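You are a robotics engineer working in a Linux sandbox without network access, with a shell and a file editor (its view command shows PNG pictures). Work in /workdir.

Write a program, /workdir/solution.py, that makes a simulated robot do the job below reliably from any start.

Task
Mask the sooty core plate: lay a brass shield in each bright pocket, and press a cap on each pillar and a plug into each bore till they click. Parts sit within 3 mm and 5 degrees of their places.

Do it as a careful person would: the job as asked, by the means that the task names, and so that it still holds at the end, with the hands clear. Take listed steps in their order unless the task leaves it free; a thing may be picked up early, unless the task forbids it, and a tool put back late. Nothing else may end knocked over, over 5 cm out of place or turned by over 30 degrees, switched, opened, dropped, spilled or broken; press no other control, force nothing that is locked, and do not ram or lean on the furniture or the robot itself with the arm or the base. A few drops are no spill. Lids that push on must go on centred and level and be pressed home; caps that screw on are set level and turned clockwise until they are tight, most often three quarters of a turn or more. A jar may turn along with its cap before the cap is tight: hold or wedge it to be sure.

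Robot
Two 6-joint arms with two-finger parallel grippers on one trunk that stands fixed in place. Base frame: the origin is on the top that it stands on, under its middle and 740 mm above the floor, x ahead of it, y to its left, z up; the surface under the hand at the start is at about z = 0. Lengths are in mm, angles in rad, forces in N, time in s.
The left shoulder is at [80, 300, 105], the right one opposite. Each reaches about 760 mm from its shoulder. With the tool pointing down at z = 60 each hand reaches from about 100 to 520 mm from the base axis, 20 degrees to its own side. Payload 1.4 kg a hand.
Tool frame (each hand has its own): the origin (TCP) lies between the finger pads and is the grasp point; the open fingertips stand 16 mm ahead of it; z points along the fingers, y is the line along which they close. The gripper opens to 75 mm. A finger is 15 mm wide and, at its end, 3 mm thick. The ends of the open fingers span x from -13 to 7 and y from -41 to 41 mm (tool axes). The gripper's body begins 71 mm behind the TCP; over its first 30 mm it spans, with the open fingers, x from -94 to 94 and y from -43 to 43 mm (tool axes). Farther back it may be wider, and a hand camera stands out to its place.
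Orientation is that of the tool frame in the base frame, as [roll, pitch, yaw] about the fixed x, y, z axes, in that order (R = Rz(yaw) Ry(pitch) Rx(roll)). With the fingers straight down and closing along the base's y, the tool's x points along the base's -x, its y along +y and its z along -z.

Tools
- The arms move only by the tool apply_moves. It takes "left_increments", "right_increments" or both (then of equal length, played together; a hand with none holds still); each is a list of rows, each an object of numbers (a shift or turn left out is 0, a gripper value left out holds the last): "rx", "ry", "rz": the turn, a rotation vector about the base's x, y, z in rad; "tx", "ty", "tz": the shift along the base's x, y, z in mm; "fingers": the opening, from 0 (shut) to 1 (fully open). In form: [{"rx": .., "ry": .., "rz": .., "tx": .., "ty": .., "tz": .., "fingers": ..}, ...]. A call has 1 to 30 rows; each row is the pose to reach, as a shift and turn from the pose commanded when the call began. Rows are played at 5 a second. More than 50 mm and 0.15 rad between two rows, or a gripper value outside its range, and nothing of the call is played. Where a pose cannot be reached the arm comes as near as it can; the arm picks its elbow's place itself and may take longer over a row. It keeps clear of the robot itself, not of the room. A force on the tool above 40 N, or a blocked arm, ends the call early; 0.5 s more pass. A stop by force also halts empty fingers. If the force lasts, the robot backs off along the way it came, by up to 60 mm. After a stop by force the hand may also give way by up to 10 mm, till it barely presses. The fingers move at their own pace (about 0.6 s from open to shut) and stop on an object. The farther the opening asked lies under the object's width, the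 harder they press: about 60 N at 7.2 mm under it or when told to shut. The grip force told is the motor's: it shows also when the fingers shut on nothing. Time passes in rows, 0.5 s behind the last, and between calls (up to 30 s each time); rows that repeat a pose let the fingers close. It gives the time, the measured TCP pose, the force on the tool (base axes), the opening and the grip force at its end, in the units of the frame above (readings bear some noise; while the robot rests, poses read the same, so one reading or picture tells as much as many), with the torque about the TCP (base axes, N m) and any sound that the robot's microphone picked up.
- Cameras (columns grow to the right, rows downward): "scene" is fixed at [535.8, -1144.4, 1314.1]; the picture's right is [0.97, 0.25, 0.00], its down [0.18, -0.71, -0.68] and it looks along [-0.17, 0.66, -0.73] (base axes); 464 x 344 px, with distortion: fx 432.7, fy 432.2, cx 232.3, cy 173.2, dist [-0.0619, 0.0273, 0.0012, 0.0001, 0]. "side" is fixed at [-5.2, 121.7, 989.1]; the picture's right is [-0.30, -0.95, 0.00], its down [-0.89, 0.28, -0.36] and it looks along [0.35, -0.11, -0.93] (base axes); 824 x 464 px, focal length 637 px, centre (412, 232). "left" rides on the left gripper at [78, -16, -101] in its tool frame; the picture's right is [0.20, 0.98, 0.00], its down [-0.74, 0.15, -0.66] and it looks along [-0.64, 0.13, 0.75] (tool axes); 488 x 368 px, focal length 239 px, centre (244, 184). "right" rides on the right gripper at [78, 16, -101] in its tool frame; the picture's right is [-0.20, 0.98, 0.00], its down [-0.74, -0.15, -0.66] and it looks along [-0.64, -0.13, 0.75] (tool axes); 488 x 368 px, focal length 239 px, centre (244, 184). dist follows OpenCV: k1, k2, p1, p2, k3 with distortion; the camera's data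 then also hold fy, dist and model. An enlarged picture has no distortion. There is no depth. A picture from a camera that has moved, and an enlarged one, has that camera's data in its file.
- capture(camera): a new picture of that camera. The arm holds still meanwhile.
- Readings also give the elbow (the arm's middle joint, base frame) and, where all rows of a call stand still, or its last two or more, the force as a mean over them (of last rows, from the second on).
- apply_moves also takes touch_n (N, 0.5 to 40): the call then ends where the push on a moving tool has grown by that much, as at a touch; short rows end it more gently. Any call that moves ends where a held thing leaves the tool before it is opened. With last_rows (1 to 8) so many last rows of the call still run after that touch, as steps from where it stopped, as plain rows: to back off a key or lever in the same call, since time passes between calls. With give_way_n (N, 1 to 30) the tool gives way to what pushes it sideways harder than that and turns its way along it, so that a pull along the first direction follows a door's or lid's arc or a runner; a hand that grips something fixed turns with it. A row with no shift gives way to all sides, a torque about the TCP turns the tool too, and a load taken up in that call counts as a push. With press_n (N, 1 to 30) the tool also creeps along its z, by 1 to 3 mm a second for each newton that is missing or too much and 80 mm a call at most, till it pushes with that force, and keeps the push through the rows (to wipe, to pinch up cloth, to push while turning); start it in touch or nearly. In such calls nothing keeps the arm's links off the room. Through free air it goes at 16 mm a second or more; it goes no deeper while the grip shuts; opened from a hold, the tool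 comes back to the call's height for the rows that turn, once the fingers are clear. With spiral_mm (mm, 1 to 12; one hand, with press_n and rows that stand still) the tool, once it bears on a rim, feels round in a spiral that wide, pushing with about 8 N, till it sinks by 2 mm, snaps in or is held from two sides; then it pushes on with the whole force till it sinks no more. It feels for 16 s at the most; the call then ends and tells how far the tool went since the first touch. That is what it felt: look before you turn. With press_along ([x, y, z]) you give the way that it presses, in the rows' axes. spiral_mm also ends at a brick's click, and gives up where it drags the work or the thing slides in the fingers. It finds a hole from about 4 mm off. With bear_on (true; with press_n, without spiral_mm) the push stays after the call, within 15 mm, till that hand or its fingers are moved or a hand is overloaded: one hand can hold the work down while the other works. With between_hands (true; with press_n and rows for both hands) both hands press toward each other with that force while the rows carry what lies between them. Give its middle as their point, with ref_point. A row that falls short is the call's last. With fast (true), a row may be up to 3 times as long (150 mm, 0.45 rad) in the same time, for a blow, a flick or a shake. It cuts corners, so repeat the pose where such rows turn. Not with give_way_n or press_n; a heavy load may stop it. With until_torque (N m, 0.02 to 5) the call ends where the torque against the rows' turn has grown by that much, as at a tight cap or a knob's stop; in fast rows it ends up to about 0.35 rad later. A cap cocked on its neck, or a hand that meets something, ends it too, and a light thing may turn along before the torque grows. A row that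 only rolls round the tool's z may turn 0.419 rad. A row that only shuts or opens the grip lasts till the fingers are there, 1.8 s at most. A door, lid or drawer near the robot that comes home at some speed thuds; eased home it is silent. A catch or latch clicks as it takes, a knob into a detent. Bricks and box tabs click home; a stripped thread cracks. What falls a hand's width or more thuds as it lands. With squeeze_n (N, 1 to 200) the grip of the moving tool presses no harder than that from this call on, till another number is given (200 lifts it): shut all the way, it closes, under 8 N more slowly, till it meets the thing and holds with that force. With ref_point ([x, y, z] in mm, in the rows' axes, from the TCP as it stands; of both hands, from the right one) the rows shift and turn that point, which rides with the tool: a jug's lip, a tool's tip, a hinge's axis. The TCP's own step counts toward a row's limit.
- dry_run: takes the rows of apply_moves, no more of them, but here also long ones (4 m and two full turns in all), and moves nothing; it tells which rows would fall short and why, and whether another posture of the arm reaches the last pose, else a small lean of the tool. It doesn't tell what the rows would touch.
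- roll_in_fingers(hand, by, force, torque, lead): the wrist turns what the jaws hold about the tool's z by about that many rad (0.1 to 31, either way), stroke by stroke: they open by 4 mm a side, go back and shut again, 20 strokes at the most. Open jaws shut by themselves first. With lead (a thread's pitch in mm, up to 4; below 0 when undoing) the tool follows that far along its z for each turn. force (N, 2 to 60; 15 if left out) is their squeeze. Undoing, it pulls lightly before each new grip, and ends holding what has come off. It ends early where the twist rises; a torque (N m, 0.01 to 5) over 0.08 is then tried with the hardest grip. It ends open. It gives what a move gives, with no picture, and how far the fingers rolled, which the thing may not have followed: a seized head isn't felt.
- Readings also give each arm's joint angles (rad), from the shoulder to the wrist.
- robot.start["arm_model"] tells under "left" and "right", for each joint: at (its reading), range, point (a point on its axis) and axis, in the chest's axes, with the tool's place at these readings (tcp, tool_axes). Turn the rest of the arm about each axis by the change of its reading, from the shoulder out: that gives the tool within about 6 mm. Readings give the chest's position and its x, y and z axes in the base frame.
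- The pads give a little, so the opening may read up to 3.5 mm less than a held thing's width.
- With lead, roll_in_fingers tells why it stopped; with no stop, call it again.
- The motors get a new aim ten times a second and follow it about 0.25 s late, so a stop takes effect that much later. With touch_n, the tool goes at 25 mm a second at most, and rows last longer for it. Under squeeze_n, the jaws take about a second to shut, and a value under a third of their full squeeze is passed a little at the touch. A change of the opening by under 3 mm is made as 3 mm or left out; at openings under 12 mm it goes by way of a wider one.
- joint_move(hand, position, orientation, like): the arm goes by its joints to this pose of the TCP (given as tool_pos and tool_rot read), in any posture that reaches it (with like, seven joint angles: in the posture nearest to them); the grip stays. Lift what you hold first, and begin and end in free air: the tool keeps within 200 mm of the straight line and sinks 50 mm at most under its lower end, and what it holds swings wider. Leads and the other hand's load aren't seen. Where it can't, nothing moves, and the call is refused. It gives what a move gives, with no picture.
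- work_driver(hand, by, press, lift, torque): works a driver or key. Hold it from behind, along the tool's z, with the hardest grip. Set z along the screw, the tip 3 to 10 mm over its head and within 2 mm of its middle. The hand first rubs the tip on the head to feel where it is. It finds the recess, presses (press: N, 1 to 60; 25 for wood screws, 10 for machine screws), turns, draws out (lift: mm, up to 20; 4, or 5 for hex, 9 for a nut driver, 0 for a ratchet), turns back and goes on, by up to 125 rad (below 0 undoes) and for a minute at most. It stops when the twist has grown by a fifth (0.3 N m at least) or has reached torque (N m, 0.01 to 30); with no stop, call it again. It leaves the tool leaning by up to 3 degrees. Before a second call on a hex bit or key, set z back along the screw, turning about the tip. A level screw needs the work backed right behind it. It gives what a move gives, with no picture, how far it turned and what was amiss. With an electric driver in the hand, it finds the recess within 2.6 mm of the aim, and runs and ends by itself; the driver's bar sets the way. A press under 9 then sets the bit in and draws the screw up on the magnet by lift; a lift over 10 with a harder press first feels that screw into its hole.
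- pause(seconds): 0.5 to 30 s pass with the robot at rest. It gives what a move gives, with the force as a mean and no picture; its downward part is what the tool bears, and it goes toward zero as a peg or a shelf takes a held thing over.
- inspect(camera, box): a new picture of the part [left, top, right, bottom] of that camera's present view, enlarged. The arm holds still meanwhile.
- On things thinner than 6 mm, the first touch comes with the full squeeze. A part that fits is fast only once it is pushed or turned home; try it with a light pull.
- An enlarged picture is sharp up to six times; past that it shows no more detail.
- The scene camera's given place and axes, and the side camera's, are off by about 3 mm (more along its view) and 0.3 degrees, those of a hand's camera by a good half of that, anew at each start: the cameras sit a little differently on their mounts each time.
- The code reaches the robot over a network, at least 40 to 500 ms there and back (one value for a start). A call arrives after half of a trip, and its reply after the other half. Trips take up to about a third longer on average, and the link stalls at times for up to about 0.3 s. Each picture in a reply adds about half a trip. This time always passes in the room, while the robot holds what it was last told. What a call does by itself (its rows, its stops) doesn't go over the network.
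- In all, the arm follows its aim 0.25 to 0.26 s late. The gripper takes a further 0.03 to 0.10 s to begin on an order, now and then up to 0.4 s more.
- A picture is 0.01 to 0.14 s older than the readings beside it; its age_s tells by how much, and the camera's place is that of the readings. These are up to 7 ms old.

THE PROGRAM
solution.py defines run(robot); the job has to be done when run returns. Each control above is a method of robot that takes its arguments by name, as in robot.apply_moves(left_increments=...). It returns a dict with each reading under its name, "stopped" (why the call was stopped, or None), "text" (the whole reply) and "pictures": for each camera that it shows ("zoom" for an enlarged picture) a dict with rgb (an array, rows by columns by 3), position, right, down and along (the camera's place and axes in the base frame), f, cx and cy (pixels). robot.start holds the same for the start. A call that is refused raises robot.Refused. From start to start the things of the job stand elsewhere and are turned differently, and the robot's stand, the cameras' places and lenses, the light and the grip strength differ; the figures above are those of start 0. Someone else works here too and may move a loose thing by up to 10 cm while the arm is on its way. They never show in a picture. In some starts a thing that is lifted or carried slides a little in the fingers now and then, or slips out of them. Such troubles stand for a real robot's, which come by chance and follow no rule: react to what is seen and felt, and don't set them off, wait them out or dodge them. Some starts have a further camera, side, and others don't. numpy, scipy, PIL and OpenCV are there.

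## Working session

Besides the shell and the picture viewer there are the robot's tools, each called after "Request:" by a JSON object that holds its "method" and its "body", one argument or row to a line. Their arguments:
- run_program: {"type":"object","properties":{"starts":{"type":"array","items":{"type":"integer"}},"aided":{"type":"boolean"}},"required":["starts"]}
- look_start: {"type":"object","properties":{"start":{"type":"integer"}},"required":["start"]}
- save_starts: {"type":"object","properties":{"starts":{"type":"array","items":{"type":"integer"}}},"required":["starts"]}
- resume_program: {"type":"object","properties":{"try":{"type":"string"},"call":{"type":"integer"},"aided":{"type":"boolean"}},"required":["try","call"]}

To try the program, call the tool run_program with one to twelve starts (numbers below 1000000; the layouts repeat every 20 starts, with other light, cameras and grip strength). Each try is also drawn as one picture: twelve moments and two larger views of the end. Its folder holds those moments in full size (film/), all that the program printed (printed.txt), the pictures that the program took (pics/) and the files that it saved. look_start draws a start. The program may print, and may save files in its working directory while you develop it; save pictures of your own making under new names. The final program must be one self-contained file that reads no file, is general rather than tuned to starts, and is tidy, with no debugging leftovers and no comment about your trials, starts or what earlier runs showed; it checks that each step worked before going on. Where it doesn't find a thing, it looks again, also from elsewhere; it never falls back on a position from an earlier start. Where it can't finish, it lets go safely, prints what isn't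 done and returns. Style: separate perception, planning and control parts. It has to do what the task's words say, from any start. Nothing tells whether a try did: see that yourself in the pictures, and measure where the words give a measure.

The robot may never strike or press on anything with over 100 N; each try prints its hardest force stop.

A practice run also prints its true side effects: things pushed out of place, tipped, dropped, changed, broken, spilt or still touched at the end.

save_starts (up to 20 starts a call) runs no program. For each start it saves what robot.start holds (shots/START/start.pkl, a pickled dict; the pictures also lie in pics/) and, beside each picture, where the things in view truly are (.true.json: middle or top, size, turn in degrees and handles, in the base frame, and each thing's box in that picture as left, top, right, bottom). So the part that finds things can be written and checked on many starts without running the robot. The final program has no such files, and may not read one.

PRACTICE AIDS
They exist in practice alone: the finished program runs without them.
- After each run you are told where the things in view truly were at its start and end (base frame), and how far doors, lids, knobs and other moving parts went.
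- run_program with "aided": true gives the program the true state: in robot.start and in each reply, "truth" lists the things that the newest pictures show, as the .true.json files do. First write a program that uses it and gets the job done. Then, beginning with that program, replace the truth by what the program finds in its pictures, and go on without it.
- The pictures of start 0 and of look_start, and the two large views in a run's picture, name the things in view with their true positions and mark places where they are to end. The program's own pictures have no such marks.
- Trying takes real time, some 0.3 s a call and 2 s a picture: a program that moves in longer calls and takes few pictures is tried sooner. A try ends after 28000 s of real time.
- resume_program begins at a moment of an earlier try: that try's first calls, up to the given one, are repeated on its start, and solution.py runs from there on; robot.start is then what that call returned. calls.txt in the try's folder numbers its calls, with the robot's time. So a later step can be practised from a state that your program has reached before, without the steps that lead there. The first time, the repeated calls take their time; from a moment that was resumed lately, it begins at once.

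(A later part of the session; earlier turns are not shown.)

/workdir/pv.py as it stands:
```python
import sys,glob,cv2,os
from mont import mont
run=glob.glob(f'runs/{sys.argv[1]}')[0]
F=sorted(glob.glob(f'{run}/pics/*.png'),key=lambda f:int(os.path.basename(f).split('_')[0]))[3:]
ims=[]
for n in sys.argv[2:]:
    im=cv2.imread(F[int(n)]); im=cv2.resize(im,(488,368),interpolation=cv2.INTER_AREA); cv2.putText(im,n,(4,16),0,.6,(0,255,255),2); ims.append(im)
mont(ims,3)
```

```bash
cd /workdir; ls runs; cat layouts.txt | head -50; grep -v "travel\|look" runs/011*/trace.txt | cut -c1-200 | head -150
```

```text
002_start0
003_start1
004_start0
004_start18
004_start5
005_start0
006_start0
006_start18
006_start8
007_start0
008_start0
008_start25
009_start1
009_start8
010_start0
011_start0
== 0 {'scene': ((344, 464), 432.7, [535.8, -1144.4, 1314.1], True), 'right': ((368, 488), 238.9, [322.8, -282.2, 222.7], False), 'left': ((368, 488), 238.9, [321.3, 280.1, 218.1], False), 'side': ((464, 824), 637.4, [-5.2, 121.7, 989.1], False)} [397.2, 294.4, 116.2] [399.4, -295.7, 120.9]
    blue kit board [372.0, -20.0, 11.0] [660.0, 260.0, 22.0] -90.0 0 [0.0, 22.0]
    blue t-shirt [343.0, -521.0, 46.0] None None None None
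    large bore plug [281.0, -165.0, 27.0] [27.0, 27.0, 29.0] -93.0 0 [12.0, 41.0]
    large bore plug [286.0, 137.0, 27.0] [27.0, 27.0, 29.0] -38.0 0 [12.0, 41.0]
    oblong shield [420.0, -321.0, 25.0] [32.0, 50.0, 25.0] 122.0 0 [12.0, 37.0]
    pillar cap [397.0, 282.0, 24.0] [24.0, 24.0, 33.0] 2.0 90 [12.0, 36.0]
    pillar cap [433.0, 209.0, 24.0] [24.0, 24.0, 33.0] -169.0 90 [12.0, 36.0]
    pillar cap [496.0, 55.0, 24.0] [24.0, 24.0, 33.0] -74.0 90 [12.0, 36.0]
    round shield [277.0, 240.0, 25.0] [40.0, 40.0, 25.0] -65.0 0 [12.0, 37.0]
    small bore plug [332.0, -162.0, 22.0] [20.0, 20.0, 29.0] 89.0 90 [12.0, 32.0]
    small bore plug [361.0, -303.0, 22.0] [20.0, 20.0, 29.0] 136.0 90 [12.0, 32.0]
    sooty core plate [372.0, -20.0, 39.0] [210.0, 140.0, 54.0] -90.0 0 [12.0, 66.0]
    wide pillar cap [352.0, 123.0, 29.0] [30.0, 30.0, 33.0] -102.0 0 [12.0, 45.0]
== 1 {'scene': ((344, 464), 432.7, [625.3, -1153.5, 1223.5], True), 'right': ((368, 488), 238.9, [321.1, -279.6, 226.7], False), 'left': ((368, 488), 238.9, [321.9, 278.4, 220.2], False), 'side': ((464, 824), 471.8, [359.7, 30.6, 1029.3], False)} [398.8, 293.9, 118.8] [395.4, -295.2, 123.9]
    blue kit board [372.0, -20.0, 11.0] [660.0, 260.0, 22.0] -90.0 0 [0.0, 22.0]
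    blue t-shirt [343.0, -521.0, 46.0] None None None None
    large bore plug [361.0, 288.0, 27.0] [27.0, 27.0, 29.0] -18.0 0 [12.0, 41.0]
    large bore plug [469.0, -260.0, 27.0] [27.0, 27.0, 29.0] -151.0 0 [12.0, 41.0]
    oblong shield [256.0, -218.0, 25.0] [32.0, 50.0, 25.0] -175.0 0 [12.0, 37.0]
    pillar cap [278.0, 175.0, 24.0] [24.0, 24.0, 33.0] 99.0 90 [12.0, 36.0]
    pillar cap [427.0, 223.0, 24.0] [24.0, 24.0, 33.0] -63.0 90 [12.0, 36.0]
    pillar cap [520.0, -106.0, 17.0] [24.0, 24.0, 33.0] -2.0 114 [-1.0, 35.0]
    round shield [365.0, 201.0, 25.0] [40.0, 40.0, 25.0] -112.0 0 [12.0, 37.0]
    small bore plug [268.0, -93.0, 22.0] [20.0, 20.0, 29.0] -79.0 90 [12.0, 32.0]
    small bore plug [484.0, 44.0, 22.0] [20.0, 20.0, 29.0] 167.0 90 [12.0, 32.0]
    sooty core plate [372.0, -20.0, 39.0] [210.0, 140.0, 54.0] -90.0 0 [12.0, 66.0]
    wide pillar cap [495.0, -30.0, 29.0] [30.0, 30.0, 33.0] -112.0 0 [12.0, 45.0]
== 2 {'scene': ((344, 464), 432.7, [546.2, 836.5, 969.8], True), 'right': ((368, 488), 238.9, [321.8, -279.5, 225.5], False), 'left': ((368, 488), 238.9, [320.2, 280.5, 212.2], False), 'side': ((464, 824), 509.8, [244.0, -67.4, 1016.4], False)} [396.6, 294.6, 110.0] [399.5, -294.4, 125.1]
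    blue kit board [372.0, -20.0, 11.0] [660.0, 260.0, 22.0] -90.0 0 [0.0, 22.0]
    blue t-shirt [343.0, -521.0, 46.0] None None None None
    large bore plug [284.0, -162.0, 27.0] [27.0, 27.0, 29.0] -133.0 0 [12.0, 41.0]
    large bore plug [312.0, 250.0, 27.0] [27.0, 27.0, 29.0] -90.0 0 [12.0, 41.0]
    oblong shield [300.0, -244.0, 25.0] [32.0, 50.0, 25.0] 91.0 0 [12.0, 37.0]
    pillar cap [277.0, 208.0, 24.0] [24.0, 24.0, 33.0] -154.0 90 [12.0, 36.0]
    pillar cap [463.0, 266.0, 24.0] [24.0, 24.0, 33.0] 40.0 90 [12.0, 36.0]
    pillar cap [487.0, -121.0, 24.0] [24.0, 24.0, 33.0] 178.0 90 [12.0, 36.0]
    round shield [368.0, 266.0, 25.0] [40.0, 40.0, 25.0] 68.0 0 [12.0, 37.0]
    small bore plug [356.0, -196.0, 22.0] [20.0, 20.0, 29.0] -150.0 90 [12.0, 32.0]
    small bore plug [377.0, -280.0, 22.0] [20.0, 20.0, 29.0] 168.0 90 [12.0, 32.0]
    sooty core plate [372.0, -20.0, 39.0] [210.0, 140.0, 54.0] -90.0 0 [12.0, 66.0]
    wide pillar cap [492.0, 140.0, 29.0] [30.0, 30.0, 33.0] -16.0 0 [12.0, 45.0]
== 3 {'scene': ((344, 464), 432.7, [245.8, -697.6, 1124.5], True), 'right': ((368, 488), 238.9, [322.4, -280.3, 222.7], False), 'left': ((368, 488), 238.9, [317.6, 278.8, 219.3], False), 'side': ((464, 824), 566.1, [472.3, -66.7, 975.9], False)} [393.2, 295.0, 115.9] [397.9, -294.4, 120.5]
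    blue kit board [372.0, -20.0, 11.0] [660.0, 260.0, 22.0] -90.0 0 [0.0, 22.0]
    blue t-shirt [343.0, -521.0, 46.0] None None None None
    large bore plug [285.0, -235.0, 27.0] [27.0, 27.0, 29.0] 2.0 0 [12.0, 41.0]
    large bore plug [308.0, 193.0, 27.0] [27.0, 27.0, 29.0] 98.0 0 [12.0, 41.0]
    oblong shield [380.0, -263.0, 25.0] [32.0, 50.0, 25.0] 73.0 0 [12.0, 37.0]
    pillar cap [361.0, 261.0, 24.0] [24.0, 24.0, 33.0] -36.0 90 [12.0, 36.0]
    pillar cap [424.0, -160.0, 24.0] [24.0, 24.0, 33.0] -33.0 90 [12.0, 36.0]
[4 p2 t4] fixture left 0.78 990.90 187.21
[5 p3 t4] identify round shield [-92.36 260.73  21.39] 1.91 0.69 0.94 True
[6 p4 t4] identify oblong shield [  50.16 -304.46   23.87] 0.87 0.79 0.90 True
[7 p5 t4] identify wide cap [-18.68 142.7   27.83] 0.33 0.83 0.89 True
[8 p6 t4] identify cap [ 27.24 302.63  22.62] 90.60 0.76 0.97 True
[9 p7 t4] identify cap [ 61.4  229.16  24.67] 90.64 0.89 0.86 True
[10 p8 t4] identify cap [125.    74.84  24.07] 89.52 0.85 0.96 True
[11 p9 t4] identify large plug [ -89.78 -147.1    25.81] 0.52 0.78 0.93 True
[12 p10 t4] identify large plug [-85.23 156.75  26.32] 1.02 0.85 0.96 True
[13 p11 t4] identify small plug [ -37.72 -144.73   20.68] 88.30 0.77 0.91 True
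[14 p12 t4] identify small plug [  -8.07 -287.8    20.54] 88.86 0.81 0.91 True
[28 p20 t32] fixture right 0.80 970.82 179.67
[37 p26 t46] TRANSFER round shield left 2.68 from [-94.88 259.84  25.15] 1.91 lean -10.00 -10.00 to [  0. -28.  30.] [ -0.73 -28.19  58.02] 
[41 p28 t56] again round shield [2.59 1.48 0.1 ] 9.50 0.56 0.98
[44 p28 t61] at grasp True [ 0.4  -0.55 -0.69 -0.   -0.01 -0.  ]
[45 p28 t62] shut 13.30 19.10
[48 p30 t64] load [-0.16  1.08  0.55] [-0.3   2.24  0.58] 0.61 0.98 gap 13.30
[53 p33 t75] load [ 0.14 -0.53  2.51] [ 0.02 -0.99 -0.34] 0.51 0.91 gap 12.90
[53 p33 t75] over seat [-1.34  2.3   8.75] 1.88
[69 p36 t88] load [-0.33 -0.04  0.62] [ 0.03 -0.6  -0.35] 0.59 0.98 gap 12.90
[69 p36 t88] over seat [-1.98 -0.1   6.3 ] 1.29
[84 p39 t99] load [0.   0.04 0.18] [ 0.12 -0.34 -0.65] 0.59 0.94 gap 12.90
[84 p39 t99] over seat [-1.07  0.55  6.54] 1.23
[99 p42 t110] load [ 0.08 -0.07  0.01] [ 0.23 -0.29 -1.03] 0.61 0.96 gap 12.90
[99 p42 t110] over seat [-0.73  0.44  6.73] 1.17
[111 p42 t121] entered [-1.29 -0.16  0.9 ] 1.04 [ 0.6  0.1 -1.2]
[112 p42 t122] sunk [-1.09 -0.14 -0.21] 0.12 [ 0.8 -1.8  3.2]
[117 p44 t126] again round shield [ 0.37 -0.12  0.43] 1.49 0.60 0.94
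[117 p44 t126] TRANSFER oblong shield right 2.50 from [  49.32 -303.2    24.58] 0.87 lean 0.00 -0.00 to [ 0. 28. 30.] [ 0.87 27.5  58.  ] 
[122 p46 t140] again oblong shield [ 3.23  0.85 -5.89] 2.42 0.67 0.96
[124 p46 t144] at grasp True [ 0.52 -0.14 -0.89 -0.   -0.    0.  ]
[125 p46 t145] shut 13.30 25.20
[128 p48 t146] load [-0.1  -1.34 -0.54] [-0.43  0.    0.41] 0.68 0.95 gap 13.30
[133 p51 t157] load [ 0.61 -0.28 -0.23] [-0.14 -0.03 -0.82] 0.31 0.93 gap 13.30
[133 p51 t157] load [ 4.28  0.82 -4.07] [-0.02 -0.58 -0.17] 0.78 0.94 gap 13.30
[133 p51 t157] over seat [ 0.01 -4.32 16.27] 1.83
[149 p54 t170] load [ 1.01  0.33 -1.54] [-0.11  0.2   0.16] 0.71 0.91 gap 13.30
[149 p54 t170] over seat [ 0.63 -0.72  6.27] 0.40
[149 p54 t170] TROUBLE the oblong shield sits too far askew in the fingers
[159 p56 t188] again oblong shield [ 4.3  -0.63 -5.37] 2.36 0.64 0.97
[160 p57 t188] TRANSFER oblong shield right 2.98 from [  51.21 -301.43   19.13] 2.36 lean -5.00 -5.00 to [ 0. 28. 30.] [-0.09 28.09 58.05] 
[163 p59 t192] again oblong shield [-1.53 -1.45  1.31] 7.22 0.58 0.97
[166 p59 t197] at grasp True [ 0.59  0.32 -1.3   0.   -0.    0.  ]
[167 p59 t198] shut 13.30 27.40
[170 p61 t200] load [ 1.8  -1.17 -1.95] [ 0.44  5.93 -2.53] 0.27 0.96 gap 13.30
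[170 p61 t200] load [ 3.4  -0.89 -2.9 ] [ 0.63  1.89 -3.64] 0.25 0.96 gap 13.30
[170 p61 t200] TROUBLE the oblong shield does not show in the fingers as it should
[179 p63 t210] again oblong shield [-2.15 -0.05 -2.34] 5.51 0.57 0.97
[180 p64 t210] TRANSFER oblong shield right 2.87 from [  46.3  -303.87   22.99] 5.51 lean -0.00 -0.00 to [ 0. 28. 30.] [-0.5  28.87 58.  ] 
[183 p66 t214] again oblong shield [-0.69  0.8   1.54] 1.11 0.84 0.91
[185 p66 t218] at grasp True [ 0.88 -0.05 -0.83 -0.   -0.   -0.  ]
[186 p66 t219] shut 13.30 18.30
[189 p68 t220] load [ 1.04 -0.27 -0.12] [0.03 1.06 0.  ] 0.85 0.92 gap 13.30
[193 p71 t226] load [ 0.31 -0.1   1.89] [-0.51 -0.14  1.96] 0.55 0.97 gap 13.30
[193 p71 t226] over seat [-3.82 -2.18  9.33] 0.90
[209 p74 t239] load [-0.09  0.01  0.06] [-0.18  0.38 -0.23] 0.63 0.97 gap 13.30
[209 p74 t239] over seat [ 0.37 -1.08  5.92] 0.28
[224 p77 t250] load [ 0.03  0.09 -0.08] [-0.09  0.28 -0.21] 0.60 0.98 gap 13.30
[224 p77 t250] over seat [ 0.01 -0.23  4.29] 1.07
[236 p77 t261] entered [-0.57 -0.7   0.54] 0.97 [-1.6 -1.7 -1.8]
[237 p77 t262] sunk [-0.18  0.02 -1.25] 0.15 [-2.  -2.5 -0.3]
[242 p79 t266] again oblong shield [-0.7   0.78  2.14] 0.93 0.94 0.95
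[242 p79 t266] TRANSFER wide cap right 2.54 from [-19.52 142.86  28.71] 0.33 lean 20.00 20.00 to [ 48. -80.  36.] [ 46.87 -84.21  84.05] 
[245 p81 t272] again wide cap [-0.09  0.72 -0.63] 0.89 0.69 0.90
[249 p81 t277] at grasp True [-0.37 -0.59  0.8  -0.    0.    0.  ]
[250 p81 t278] shut 28.90 28.50
[253 p83 t280] load [ 0.98 -0.14  0.86] [-0.06  0.11  0.07] 0.69 0.95 gap 28.90
[257 p86 t284] load [ 0.16 -0.01 -0.08] [-0.02 -0.11  0.35] 0.76 0.96 gap 28.90
[257 p86 t284] over seat [ 1.85 -0.07 40.18] 0.15
[264 p89 t289] load [-0.07 -0.03  0.09] [0.18 0.32 0.35] 0.77 0.97 gap 28.90
[264 p89 t289] over seat [ 0.25  0.4  31.97] 0.22
[265 p89 t291] entered [-0.53 -0.15 26.58] 0.66 [-0.7 -0.8 -0.3]
[266 p89 t293] sunk [-0.38 -0.06 13.07] 0.37 [1.6 1.3 0.8]
[271 p91 t296] again wide cap [ 0.51  0.5  -8.42] 0.28 0.88 0.97
[271 p91 t296] PRESS wide cap right 0.10 -0.00
[275 p94 t300] again wide cap [ 0.22 -0.16  0.17] 0.11 0.87 0.96
[278 p94 t306] press 8.00 [-1.07  0.    0.5 ] [ 0.  -0.4  8.7] False
[279 p94 t308] press 14.00 [-2.17  0.26 -0.71] [ 1.1  1.  16.5] False
[280 p94 t310]   reply None heard: snap
[280 p94 t310] press 20.00 [-4.08 -0.32 -3.28] [ 0.8  0.3 20.2] True
[285 p97 t313] again wide cap [-0.34 -0.07 -1.34] 0.23 0.87 0.96
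[285 p97 t313] pressed [ 0.06 -0.14  1.3 ]
[285 p97 t313] TRANSFER cap left 3.56 from [ 25.55 302.04  24.16] 90.60 lean 40.00 -50.00 to [48. 80. 36.] [49.82 86.78 82.19] 
[289 p99 t326] again cap [-0.6  -1.84  0.72] 88.98 0.75 0.96
[291 p99 t329] at grasp True [-0.13  0.99 -0.38  0.   -0.    0.  ]
[292 p99 t330] shut 23.00 28.30
[295 p101 t332] load [ 1.    0.04 -0.95] [-0.77  0.12  0.01] 0.89 0.86 gap 22.60
[300 p104 t341] load [-0.12 -0.05 -0.65] [ 0.03 -0.74  0.49] 0.80 0.85 gap 22.60
[300 p104 t341] over seat [-1.17  3.05 39.01] 1.40
[316 p107 t354] load [0.2  0.06 0.22] [-0.26  0.7  -0.25] 0.85 0.85 gap 22.60
[316 p107 t354] over seat [-0.53 -1.13 30.97] 0.99
[329 p110 t363] load [0.05 0.   0.09] [ 0.06  0.09 -0.21] 0.77 0.86 gap 22.60
[329 p110 t363] over seat [ 0.02  0.55 31.3 ] 0.44
[331 p110 t366] entered [ 0.57  0.27 28.47] 0.10 [-0.3  0.1  0.9]
[332 p110 t367] sunk [-0.54  0.58 12.76] 0.15 [-1.7  1.1 -0.4]
[337 p112 t371] again cap [ -0.49  -0.73 -10.76] 0.21 0.72 0.89
[337 p112 t371] PRESS cap left 0.21 -5.00
[342 p115 t381] again cap [ 0.23 -0.01  0.34] 0.14 0.91 0.98
[347 p115 t388] press 8.00 [-2.14 -2.03 -0.33] [ 0.  -0.2  9.5] False
[348 p115 t390]   reply None heard: snap
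[348 p115 t390] press 14.00 [-3.09 -1.9  -1.94] [ 0.3 -0.1 14. ] True
[353 p118 t394] again cap [ 0.07 -0.1  -1.4 ] 0.15 0.91 0.98
[353 p118 t394] pressed [0.18 0.12 1.15]
[353 p118 t394] TRANSFER cap left 3.98 from [125.28  74.76  23.87] 89.52 lean 30.00 -60.00 to [-48.  80.  36.] [-43.92  87.07  80.87] 
[356 p120 t402] again cap [-2.62 -1.96 -0.09] 89.08 0.76 0.95
[359 p120 t406] at grasp True [ 0.94 -0.41  0.9  -0.   -0.01 -0.  ]
[360 p120 t407] shut 23.00 28.90
[363 p122 t409] load [ 0.32 -0.14 -0.4 ] [0.31 0.52 0.5 ] 0.86 0.81 gap 23.00
[368 p125 t419] load [-1.35 -0.23  0.  ] [ 0.6   0.66 -0.41] 0.66 0.80 gap 22.60
[368 p125 t419] load [-2.11 -0.03  1.06] [ 0.35 -0.22 -0.39] 0.86 0.80 gap 22.60
[368 p125 t419] load [-2.62  0.11  1.78] [ 0.26 -0.85 -0.35] 0.87 0.79 gap 22.60
[368 p125 t419] TROUBLE the cap does not show in the fingers as it should
[378 p127 t437] again cap [ 2.48 -2.65 -0.26] 89.03 0.73 0.94
[379 p128 t437] TRANSFER cap left 3.83 from [122.78  70.96  23.73] 89.03 lean 30.00 -60.00 to [-48.  80.  36.] [-43.92  87.07  80.87] 
[382 p130 t440] again cap [0.02 0.22 0.02] 89.26 0.75 0.95
[384 p130 t444] at grasp True [ 0.52 -0.48  0.65 -0.   -0.   -0.  ]
[385 p130 t445] shut 23.00 28.80
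[388 p132 t447] load [ 0.09 -0.12 -1.07] [0.3  0.22 0.52] 0.85 0.81 gap 23.00
[393 p135 t457] load [ 0.08 -0.03 -0.07] [ 0.31  0.13 -0.04] 0.80 0.79 gap 23.00
[393 p135 t457] load [ 0.11 -0.04 -0.11] [ 0.34  0.17 -0.07] 0.80 0.79 gap 23.00
[393 p135 t457] load [ 0.12 -0.04 -0.12] [ 0.35  0.18 -0.07] 0.80 0.79 gap 23.00
[393 p135 t457] TROUBLE the cap does not show in the fingers as it should
[403 p137 t475] again cap [ 0.6  -0.53 -0.11] 88.67 0.74 0.95
[404 p138 t475] TRANSFER cap left 4.75 from [122.9   72.66  23.64] 88.67 lean 30.00 -60.00 to [-48.  80.  36.] [-43.92  87.07  80.87] 
[407 p140 t479] again cap [-0.36  0.2   0.25] 88.71 0.76 0.95
[411 p140 t484] at grasp True [ 1.16  0.    0.06 -0.   -0.    0.  ]
[412 p140 t485] shut 23.00 29.30
[415 p142 t487] load [ 0.17  0.18 -0.54] [-0.33  0.13 -0.55] 0.85 0.80 gap 23.00
[420 p145 t497] load [ 0.12 -0.07 -0.04] [ 0.12  0.29 -0.14] 0.77 0.79 gap 23.00
[420 p145 t497] load [ 0.18 -0.08 -0.13] [ 0.17  0.37 -0.17] 0.77 0.79 gap 23.00
[420 p145 t497] load [ 0.18 -0.08 -0.13] [ 0.11  0.37 -0.14] 0.77 0.79 gap 23.00
[420 p145 t497] TROUBLE the cap does not show in the fingers as it should
[430 p147 t516] again cap [ 0.33 -0.2  -0.2 ] 88.81 0.72 0.95
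[431 p148 t516] TRANSFER cap left 4.80 from [121.1   71.48  23.67] 88.81 lean 25.00 -60.00 to [-48.  80.  36.] [-43.92  87.07  80.87] 
[434 p150 t519] again cap [ 0.23  0.   -0.23] 89.72 0.76 0.95
[443 p150 t528] at grasp True [-0.65 -0.03 -0.24  0.01 -0.    0.  ]
[444 p150 t529] shut 23.00 29.80
[447 p152 t531] load [ 0.62 -0.13 -0.61] [0.23 0.59 0.6 ] 0.87 0.92 gap 23.00
[452 p155 t541] load [ 0.07 -0.02 -0.03] [-0.13  0.06  0.21] 0.90 0.88 gap 22.60
[452 p155 t541] over seat [-2.11  0.28 40.51] 5.32
[458 p158 t545] load [ 0.01 -0.01  0.  ] [-0.1   0.03  0.02] 0.80 0.88 gap 22.60
[458 p158 t545] over seat [ 0.47  1.22 31.39] 4.96
[466 p161 t550] load [ 0.    0.02 -0.  ] [-0.15 -0.02  0.09] 0.82 0.88 gap 22.60
[466 p161 t550] over seat [-0.06  1.04 32.15] 4.96
[469 p161 t553] entered [-0.08 -0.12 27.1 ] 5.06 [-1.9 -0.3 -0.2]
[470 p161 t555] sunk [-0.67 -0.25 18.02] 4.67 [-0.3  0.1  1.9]
[475 p163 t559] again cap [  1.39   1.39 -15.67] 0.14 0.78 0.93
[475 p163 t559] PRESS cap left 0.16 5.00
[480 p166 t567] again cap [-0.03  0.23 -0.68] 1.09 0.76 0.98
[485 p166 t574] press 8.00 [-1.21  0.24  1.28] [ 0.4 -0.8 10. ] False
```

View /workdir/start0/pics/000_side.png

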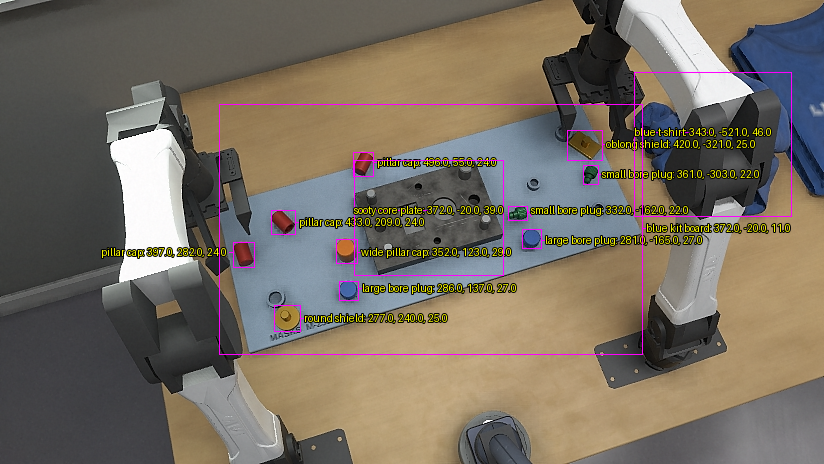

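```bash
cd /workdir; grep -v "travel\|look" runs/011*/trace.txt | cut -c1-170 | sed -n 150,260p
```

```text
[485 p166 t574] press 8.00 [-1.21  0.24  1.28] [ 0.4 -0.8 10. ] False
[486 p166 t576]   reply None heard: snap
[486 p166 t576] press 14.00 [-1.33  0.01 -0.39] [ 0.4 -0.7 15.8] True
[491 p169 t578] again cap [-0.11 -0.05 -1.02] 1.09 0.76 0.98
[491 p169 t578] pressed [-0.05 -0.2   0.9 ]
[491 p169 t578] TRANSFER cap left 5.92 from [ 62.15 229.24  24.05] 90.64 lean -0.00 -0.00 to None [-42.31 204.65  34.5 ] 
[494 p171 t586] again cap [ 0.74 -1.54 -0.33] 89.33 0.95 0.96
[504 p171 t596] at grasp False [ 1.32 -0.72  1.27  0.   -0.   -0.  ]
[505 p171 t597] shut 23.00 29.40
[508 p173 t598] load [ 0.05  0.04 -0.06] [-0.13 -0.69 -0.01] 0.92 0.97 gap 23.00
[511 p175 t602] load [-0.03  0.01  0.04] [-0.07  0.04  0.03] 0.91 0.95 gap 23.00
[513 p175 t605] down [ 1.37 -0.8   0.26 -0.   -0.    0.  ]
[518 p177 t609] again cap [-0.36 -0.89  0.04] 89.33 0.96 0.96
[518 p177 t609] TRANSFER cap left 3.09 from [-46.49 200.56  24.17] 89.33 lean -35.00 55.00 to [-48. -80.  36.] [-54.2  -73.8   79.92] 
[521 p179 t614] again cap [ 0.02  0.22 -0.3 ] 90.07 0.97 0.96
[524 p179 t618] at grasp True [ 0.41 -0.61  0.43  0.   -0.    0.  ]
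[525 p179 t620] shut 23.00 29.60
[528 p181 t621] load [0.19 0.01 0.52] [-0.15  0.21 -0.48] 0.96 0.96 gap 23.00
[533 p184 t632] load [0.02 0.02 0.07] [-0.24  0.1  -0.28] 0.96 0.95 gap 23.00
[533 p184 t632] over seat [-0.9  -0.45 39.82] 1.12
[541 p187 t637] load [0.02 0.01 0.  ] [-0.18 -0.13 -0.14] 0.95 0.92 gap 23.00
[541 p187 t637] over seat [-0.5   0.5  31.27] 0.23
[542 p187 t639] entered [ 0.4  -0.61 28.25] 0.35 [-1.1  3.1  0. ]
[543 p187 t640] sunk [ 0.63 -0.01 15.09] 0.20 [ 0.8 -0.2  1.2]
[548 p189 t644] again cap [ -0.82  -0.23 -13.17] 0.13 0.93 0.97
[548 p189 t644] PRESS cap right 0.12 -0.00
[553 p192 t654] again cap [-0.37  0.03  0.05] 0.07 0.85 0.98
[557 p192 t660] press 8.00 [-0.11  0.16  1.34] [0.5 1.5 9.9] False
[558 p192 t661] press 14.00 [-0.5   0.2   0.52] [ 0.7  0.4 16.3] False
[559 p192 t663] press 20.00 [-0.4   0.29 -0.19] [ 0.5 -1.1 19.1] False
[560 p192 t664]   reply None heard: snap
[560 p192 t664] press 26.00 [-1.91  0.44 -2.65] [ 0.3 -0.3 26.1] True
[565 p195 t667] again cap [ 0.08 -0.08 -1.16] 0.08 0.91 0.98
[565 p195 t667] pressed [-0.14 -0.03  1.02]
[565 p195 t667] TRANSFER large plug left 2.10 from [-85.45 156.79  26.63] 1.02 lean 0.00 -0.00 to [ 0. 80. 22.] [-1. 80. 61.] 
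[569 p197 t676] again large plug [0. 0. 0.] 1.02 0.00 0.00
[570 p198 t676] identify large plug [-90.94 227.43  25.68] 89.51 0.64 0.94 True
[570 p198 t676] TROUBLE the large plug is not where it was
[573 p199 t680] TRANSFER large plug right 2.22 from [ -90.31 -146.17   26.57] 0.52 lean 10.00 10.00 to [  0. -80.  22.] [ -2.63 -80.7   60.67] 
[577 p201 t689] again large plug [-0.54  0.76 -0.67] 0.80 0.68 0.95
[581 p201 t694] at grasp True [ 0.69  0.64  0.45 -0.   -0.01  0.  ]
[582 p201 t696] shut 25.70 28.20
[585 p203 t697] load [ 0.66 -0.07 -0.14] [-0.22  1.12  0.48] 0.91 0.90 gap 25.70
[589 p206 t704] load [ 0.18  0.02 -0.27] [-0.09 -0.17 -0.05] 0.84 0.96 gap 25.70
[589 p206 t704] over seat [ 1.34 -0.4  27.56] 0.67
[594 p209 t706] load [-0.01 -0.01 -0.01] [-0.04  0.23 -0.13] 0.80 0.96 gap 25.70
[594 p209 t706] over seat [-0.98  0.11 15.79] 0.76
[595 p209 t708] entered [ 0.1   0.04 11.97] 0.48 [0.2 0.  0.3]
[596 p209 t710] sunk [-0.49 -0.05  8.67] 0.29 [3.5 2.  2.6]
[601 p211 t713] again large plug [0.54 0.1  0.24] 0.72 0.68 0.96
[601 p211 t713] PRESS large plug right 0.01 -0.00
[605 p214 t719] again large plug [-0.41 -0.03  0.45] 1.04 0.67 0.96
[608 p214 t724] press 8.00 [-1.93 -1.72  5.3 ] [-0.1  0.2  8.8] False
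[609 p214 t726] press 14.00 [-3.45 -1.74  2.82] [-0.7 -0.1 14. ] False
[610 p214 t728]   reply None heard: snap
[610 p214 t728] press 20.00 [-2.93 -2.21 -2.06] [ 1.9  0.1 20.8] True
[615 p217 t731] again large plug [ 0.36 -0.03 -9.27] 0.58 0.72 0.96
[615 p217 t731] pressed [-0.03 -0.01  0.09]
[615 p217 t731] TRANSFER large plug left 3.89 from [-91.09 227.27  25.98] 89.51 lean -30.00 60.00 to [ 0. 80. 22.] [-9.16 80.   55.13] 
[619 p219 t741] again large plug [ 0.61 -0.91  1.15] 89.19 0.77 0.93
[622 p219 t745] at grasp True [-0.18 -0.79  0.4  -0.    0.    0.01]
[623 p219 t746] shut 26.10 28.70
[626 p221 t748] load [-1.09 -0.09 -1.  ] [-0.2  -0.13 -0.43] 0.82 0.93 gap 26.10
[631 p224 t758] load [0.52 0.65 0.44] [ 0.02 -1.41  0.  ] 0.06 0.00 gap 26.10
[631 p224 t758] load [-0.63  0.45  0.52] [ 0.21 -2.18 -0.06] 0.08 0.00 gap 26.10
[631 p224 t758] load [-0.72 -0.09 -2.94] [ 0.02 13.7   0.03] 0.13 0.00 gap 26.10
[631 p224 t758] TROUBLE the large plug does not show in the fingers as it should
[641 p226 t777] again large plug [1.51 0.3  0.4 ] 89.71 0.74 0.92
[642 p227 t777] TRANSFER large plug left 4.94 from [-90.62 229.4   25.99] 89.71 lean -30.00 60.00 to [ 0. 80. 22.] [-9.16 80.   55.13] 
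[645 p229 t780] again large plug [-0.01 -0.55  0.4 ] 89.27 0.77 0.93
[648 p229 t784] at grasp True [ 0.29 -0.35  1.21  0.   -0.   -0.  ]
[649 p229 t785] shut 25.70 30.50
[652 p231 t787] load [-0.39 -0.05 -0.25] [-0.32 -0.11 -0.36] 0.81 0.93 gap 25.70
[657 p234 t797] load [0.13 0.5  0.24] [ 0.09 -1.56 -0.05] 0.05 0.00 gap 25.70
[657 p234 t797] load [-0.06  0.19 -0.77] [-0.42 -6.66 -0.09] 0.11 0.00 gap 25.70
[657 p234 t797] load [-1.43  0.41 -3.21] [ 0.11 10.06  0.11] 0.15 0.00 gap 25.70
[657 p234 t797] TROUBLE the large plug does not show in the fingers as it should
[667 p236 t816] again large plug [-0.63  0.06 -0.09] 89.35 0.72 0.92
[668 p237 t816] TRANSFER large plug left 5.10 from [-93.4  230.28  25.98] 89.35 lean -30.00 60.00 to [ 0. 80. 22.] [-9.16 80.   55.13] 
[671 p239 t819] again large plug [-0.28 -0.26  0.06] 89.56 0.77 0.92
[673 p239 t822] at grasp True [ 0.79 -0.06 -0.48  0.   -0.   -0.  ]
[674 p239 t824] shut 25.70 19.50
[677 p241 t825] load [-0.06 -0.12 -0.53] [-0.07 -1.25 -0.08] 0.69 0.93 gap 25.70
[682 p244 t836] load [-0.26 -0.83 -0.13] [-0.06  0.53  0.01] 0.09 0.02 gap 25.70
[682 p244 t836] load [-0.37 -0.83 -0.06] [-0.04  0.86  0.01] 0.08 0.02 gap 25.70
[682 p244 t836] load [-0.83 -0.79  0.54] [-0.06  1.32  0.  ] 0.09 0.02 gap 25.70
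[682 p244 t836] TROUBLE the large plug does not show in the fingers as it should
[692 p246 t854] again large plug [-3.36 -0.38  0.4 ] 89.75 0.72 0.92
[693 p247 t854] TRANSFER large plug left 3.50 from [-99.42 230.12  25.99] 89.75 lean -30.00 60.00 to [ 0. 80. 22.] [-9.16 80.   55.13] 
[696 p249 t857] again large plug [0.72 0.05 0.04] 89.86 0.73 0.92
[699 p249 t862] at grasp True [ 0.33  0.06 -0.06 -0.    0.   -0.  ]
[700 p249 t863] shut 26.10 19.50
[703 p251 t864] load [ 0.72 -0.07  0.06] [-0.42 -0.87 -0.15] 0.75 0.93 gap 26.10
[708 p254 t875] load [ 0.21 -1.54  0.02] [ 0.   -0.6  -0.08] 0.02 0.00 gap 26.10
[708 p254 t875] load [0.39 0.3  0.25] [-0.3  -7.34 -0.07] 0.12 0.00 gap 26.10
[708 p254 t875] load [ 0.02  0.69 -2.9 ] [ 0.02 12.06  0.03] 0.15 0.00 gap 26.10
[708 p254 t875] TROUBLE the large plug does not show in the fingers as it should
[718 p256 t893] again large plug [-3.4  -0.51  1.25] 90.94 0.17 0.63
[719 p257 t893] identify large plug [-108.18  229.7    25.96] 89.72 0.67 0.91 True
[720 p258 t893] TRANSFER large plug left 4.62 from [-108.17  229.7    25.99] 89.72 lean -30.00 60.00 to [ 0. 80. 22.] [-9.16 80.   55.13] 
[723 p260 t897] again large plug [ 0.33 -0.35 -0.28] 88.72 0.65 0.92
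[727 p260 t902] at grasp True [ 0.13 -0.63  0.17  0.    0.   -0.01]
[728 p260 t903] shut 25.70 28.40
[731 p262 t905] load [ 0.09 -0.06  0.23] [-0.26 -0.64 -0.4 ] 0.76 0.93 gap 25.70
[736 p265 t915] load [-0.26 -0.22 -0.18] [-0.01  0.18 -0.05] 0.04 0.00 gap 25.70
[736 p265 t915] load [-0.56 -0.11 -1.1 ] [0.04 5.83 0.08] 0.08 0.00 gap 25.70
[736 p265 t915] load [-1.03  1.03 -0.21] [0.   8.98 0.01] 0.14 0.00 gap 25.70
[736 p265 t915] TROUBLE the large plug does not show in the fingers as it should
[746 p267 t934] again large plug [-2.14 -0.74  0.38] 89.49 0.79 0.92
[747 p268 t934] TRANSFER large plug left 5.83 from [-110.65  229.06   25.99] 89.49 lean -30.00 60.00 to [ 0. 80. 22.] [ 2.37 88.85 55.13] 
[750 p270 t937] again large plug [-0.25 -0.3   0.28] 89.29 0.72 0.92
```

```bash
cd /workdir; cat sh1.py mont.py; python pv.py 011* 28 30 33 36 46 48 51 54 61 && echo ok
```

```text
from dev import *
D=[d for d in fits_of('011_start0') if 'shield' in d['kind']]
print([(d['pic'],d['who'][:3]) for d in D])
ims=[]
for d in D:
  if d['pic'] in (30,44,66,79):
    v=view_of(d); im=cv2.imread(d['file']); 
    im=cv2.resize(im,None,fx=1.5,fy=1.5,interpolation=cv2.INTER_CUBIC)
    P=d['found']
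    loops=[circle(20,6,count=90) if 'round' in d['kind'] else loop_edges(rectangle(np.array([25,16.]),6),1.5,BRIGHTER).points,circle(6,25),circle(7,24),circle(7,6)]
    for l in loops:
        for uv in v.project(carry(P,l)): cv2.circle(im,tuple((((uv+.5)*1.5-.5)*16).round().astype(int).tolist()),14,(0,0,255),-1,cv2.LINE_AA,4)
    ims.append(im)
mont(ims,2)
import cv2,numpy as np,sys,glob
def mont(ims,cols,out='v/a.png',scale=1.0):
    ims=[cv2.resize(i,None,fx=scale,fy=scale,interpolation=cv2.INTER_AREA if scale<1 else cv2.INTER_CUBIC) for i in ims]
    H=max(i.shape[0] for i in ims);W=max(i.shape[1] for i in ims)
    ims=[cv2.copyMakeBorder(i,0,H-i.shape[0],0,W-i.shape[1],0) for i in ims]
    while len(ims)%cols: ims.append(ims[0]*0)
    cv2.imwrite(out,np.vstack([np.hstack(ims[i:i+cols]) for i in range(0,len(ims),cols)]))
if __name__=='__main__':
    d=glob.glob(f'runs/{sys.argv[1]}*')[0]; ims=[]
    for n in sys.argv[4:]:
        for f in sorted(glob.glob(f'{d}/pics/{int(n):03d}_*.png')):
            im=cv2.imread(f); cv2.putText(im,n,(3,15),0,0.5,(0,255,255),1); ims.append(im)
    mont(ims,int(sys.argv[2]),scale=float(sys.argv[3]))
ok
```

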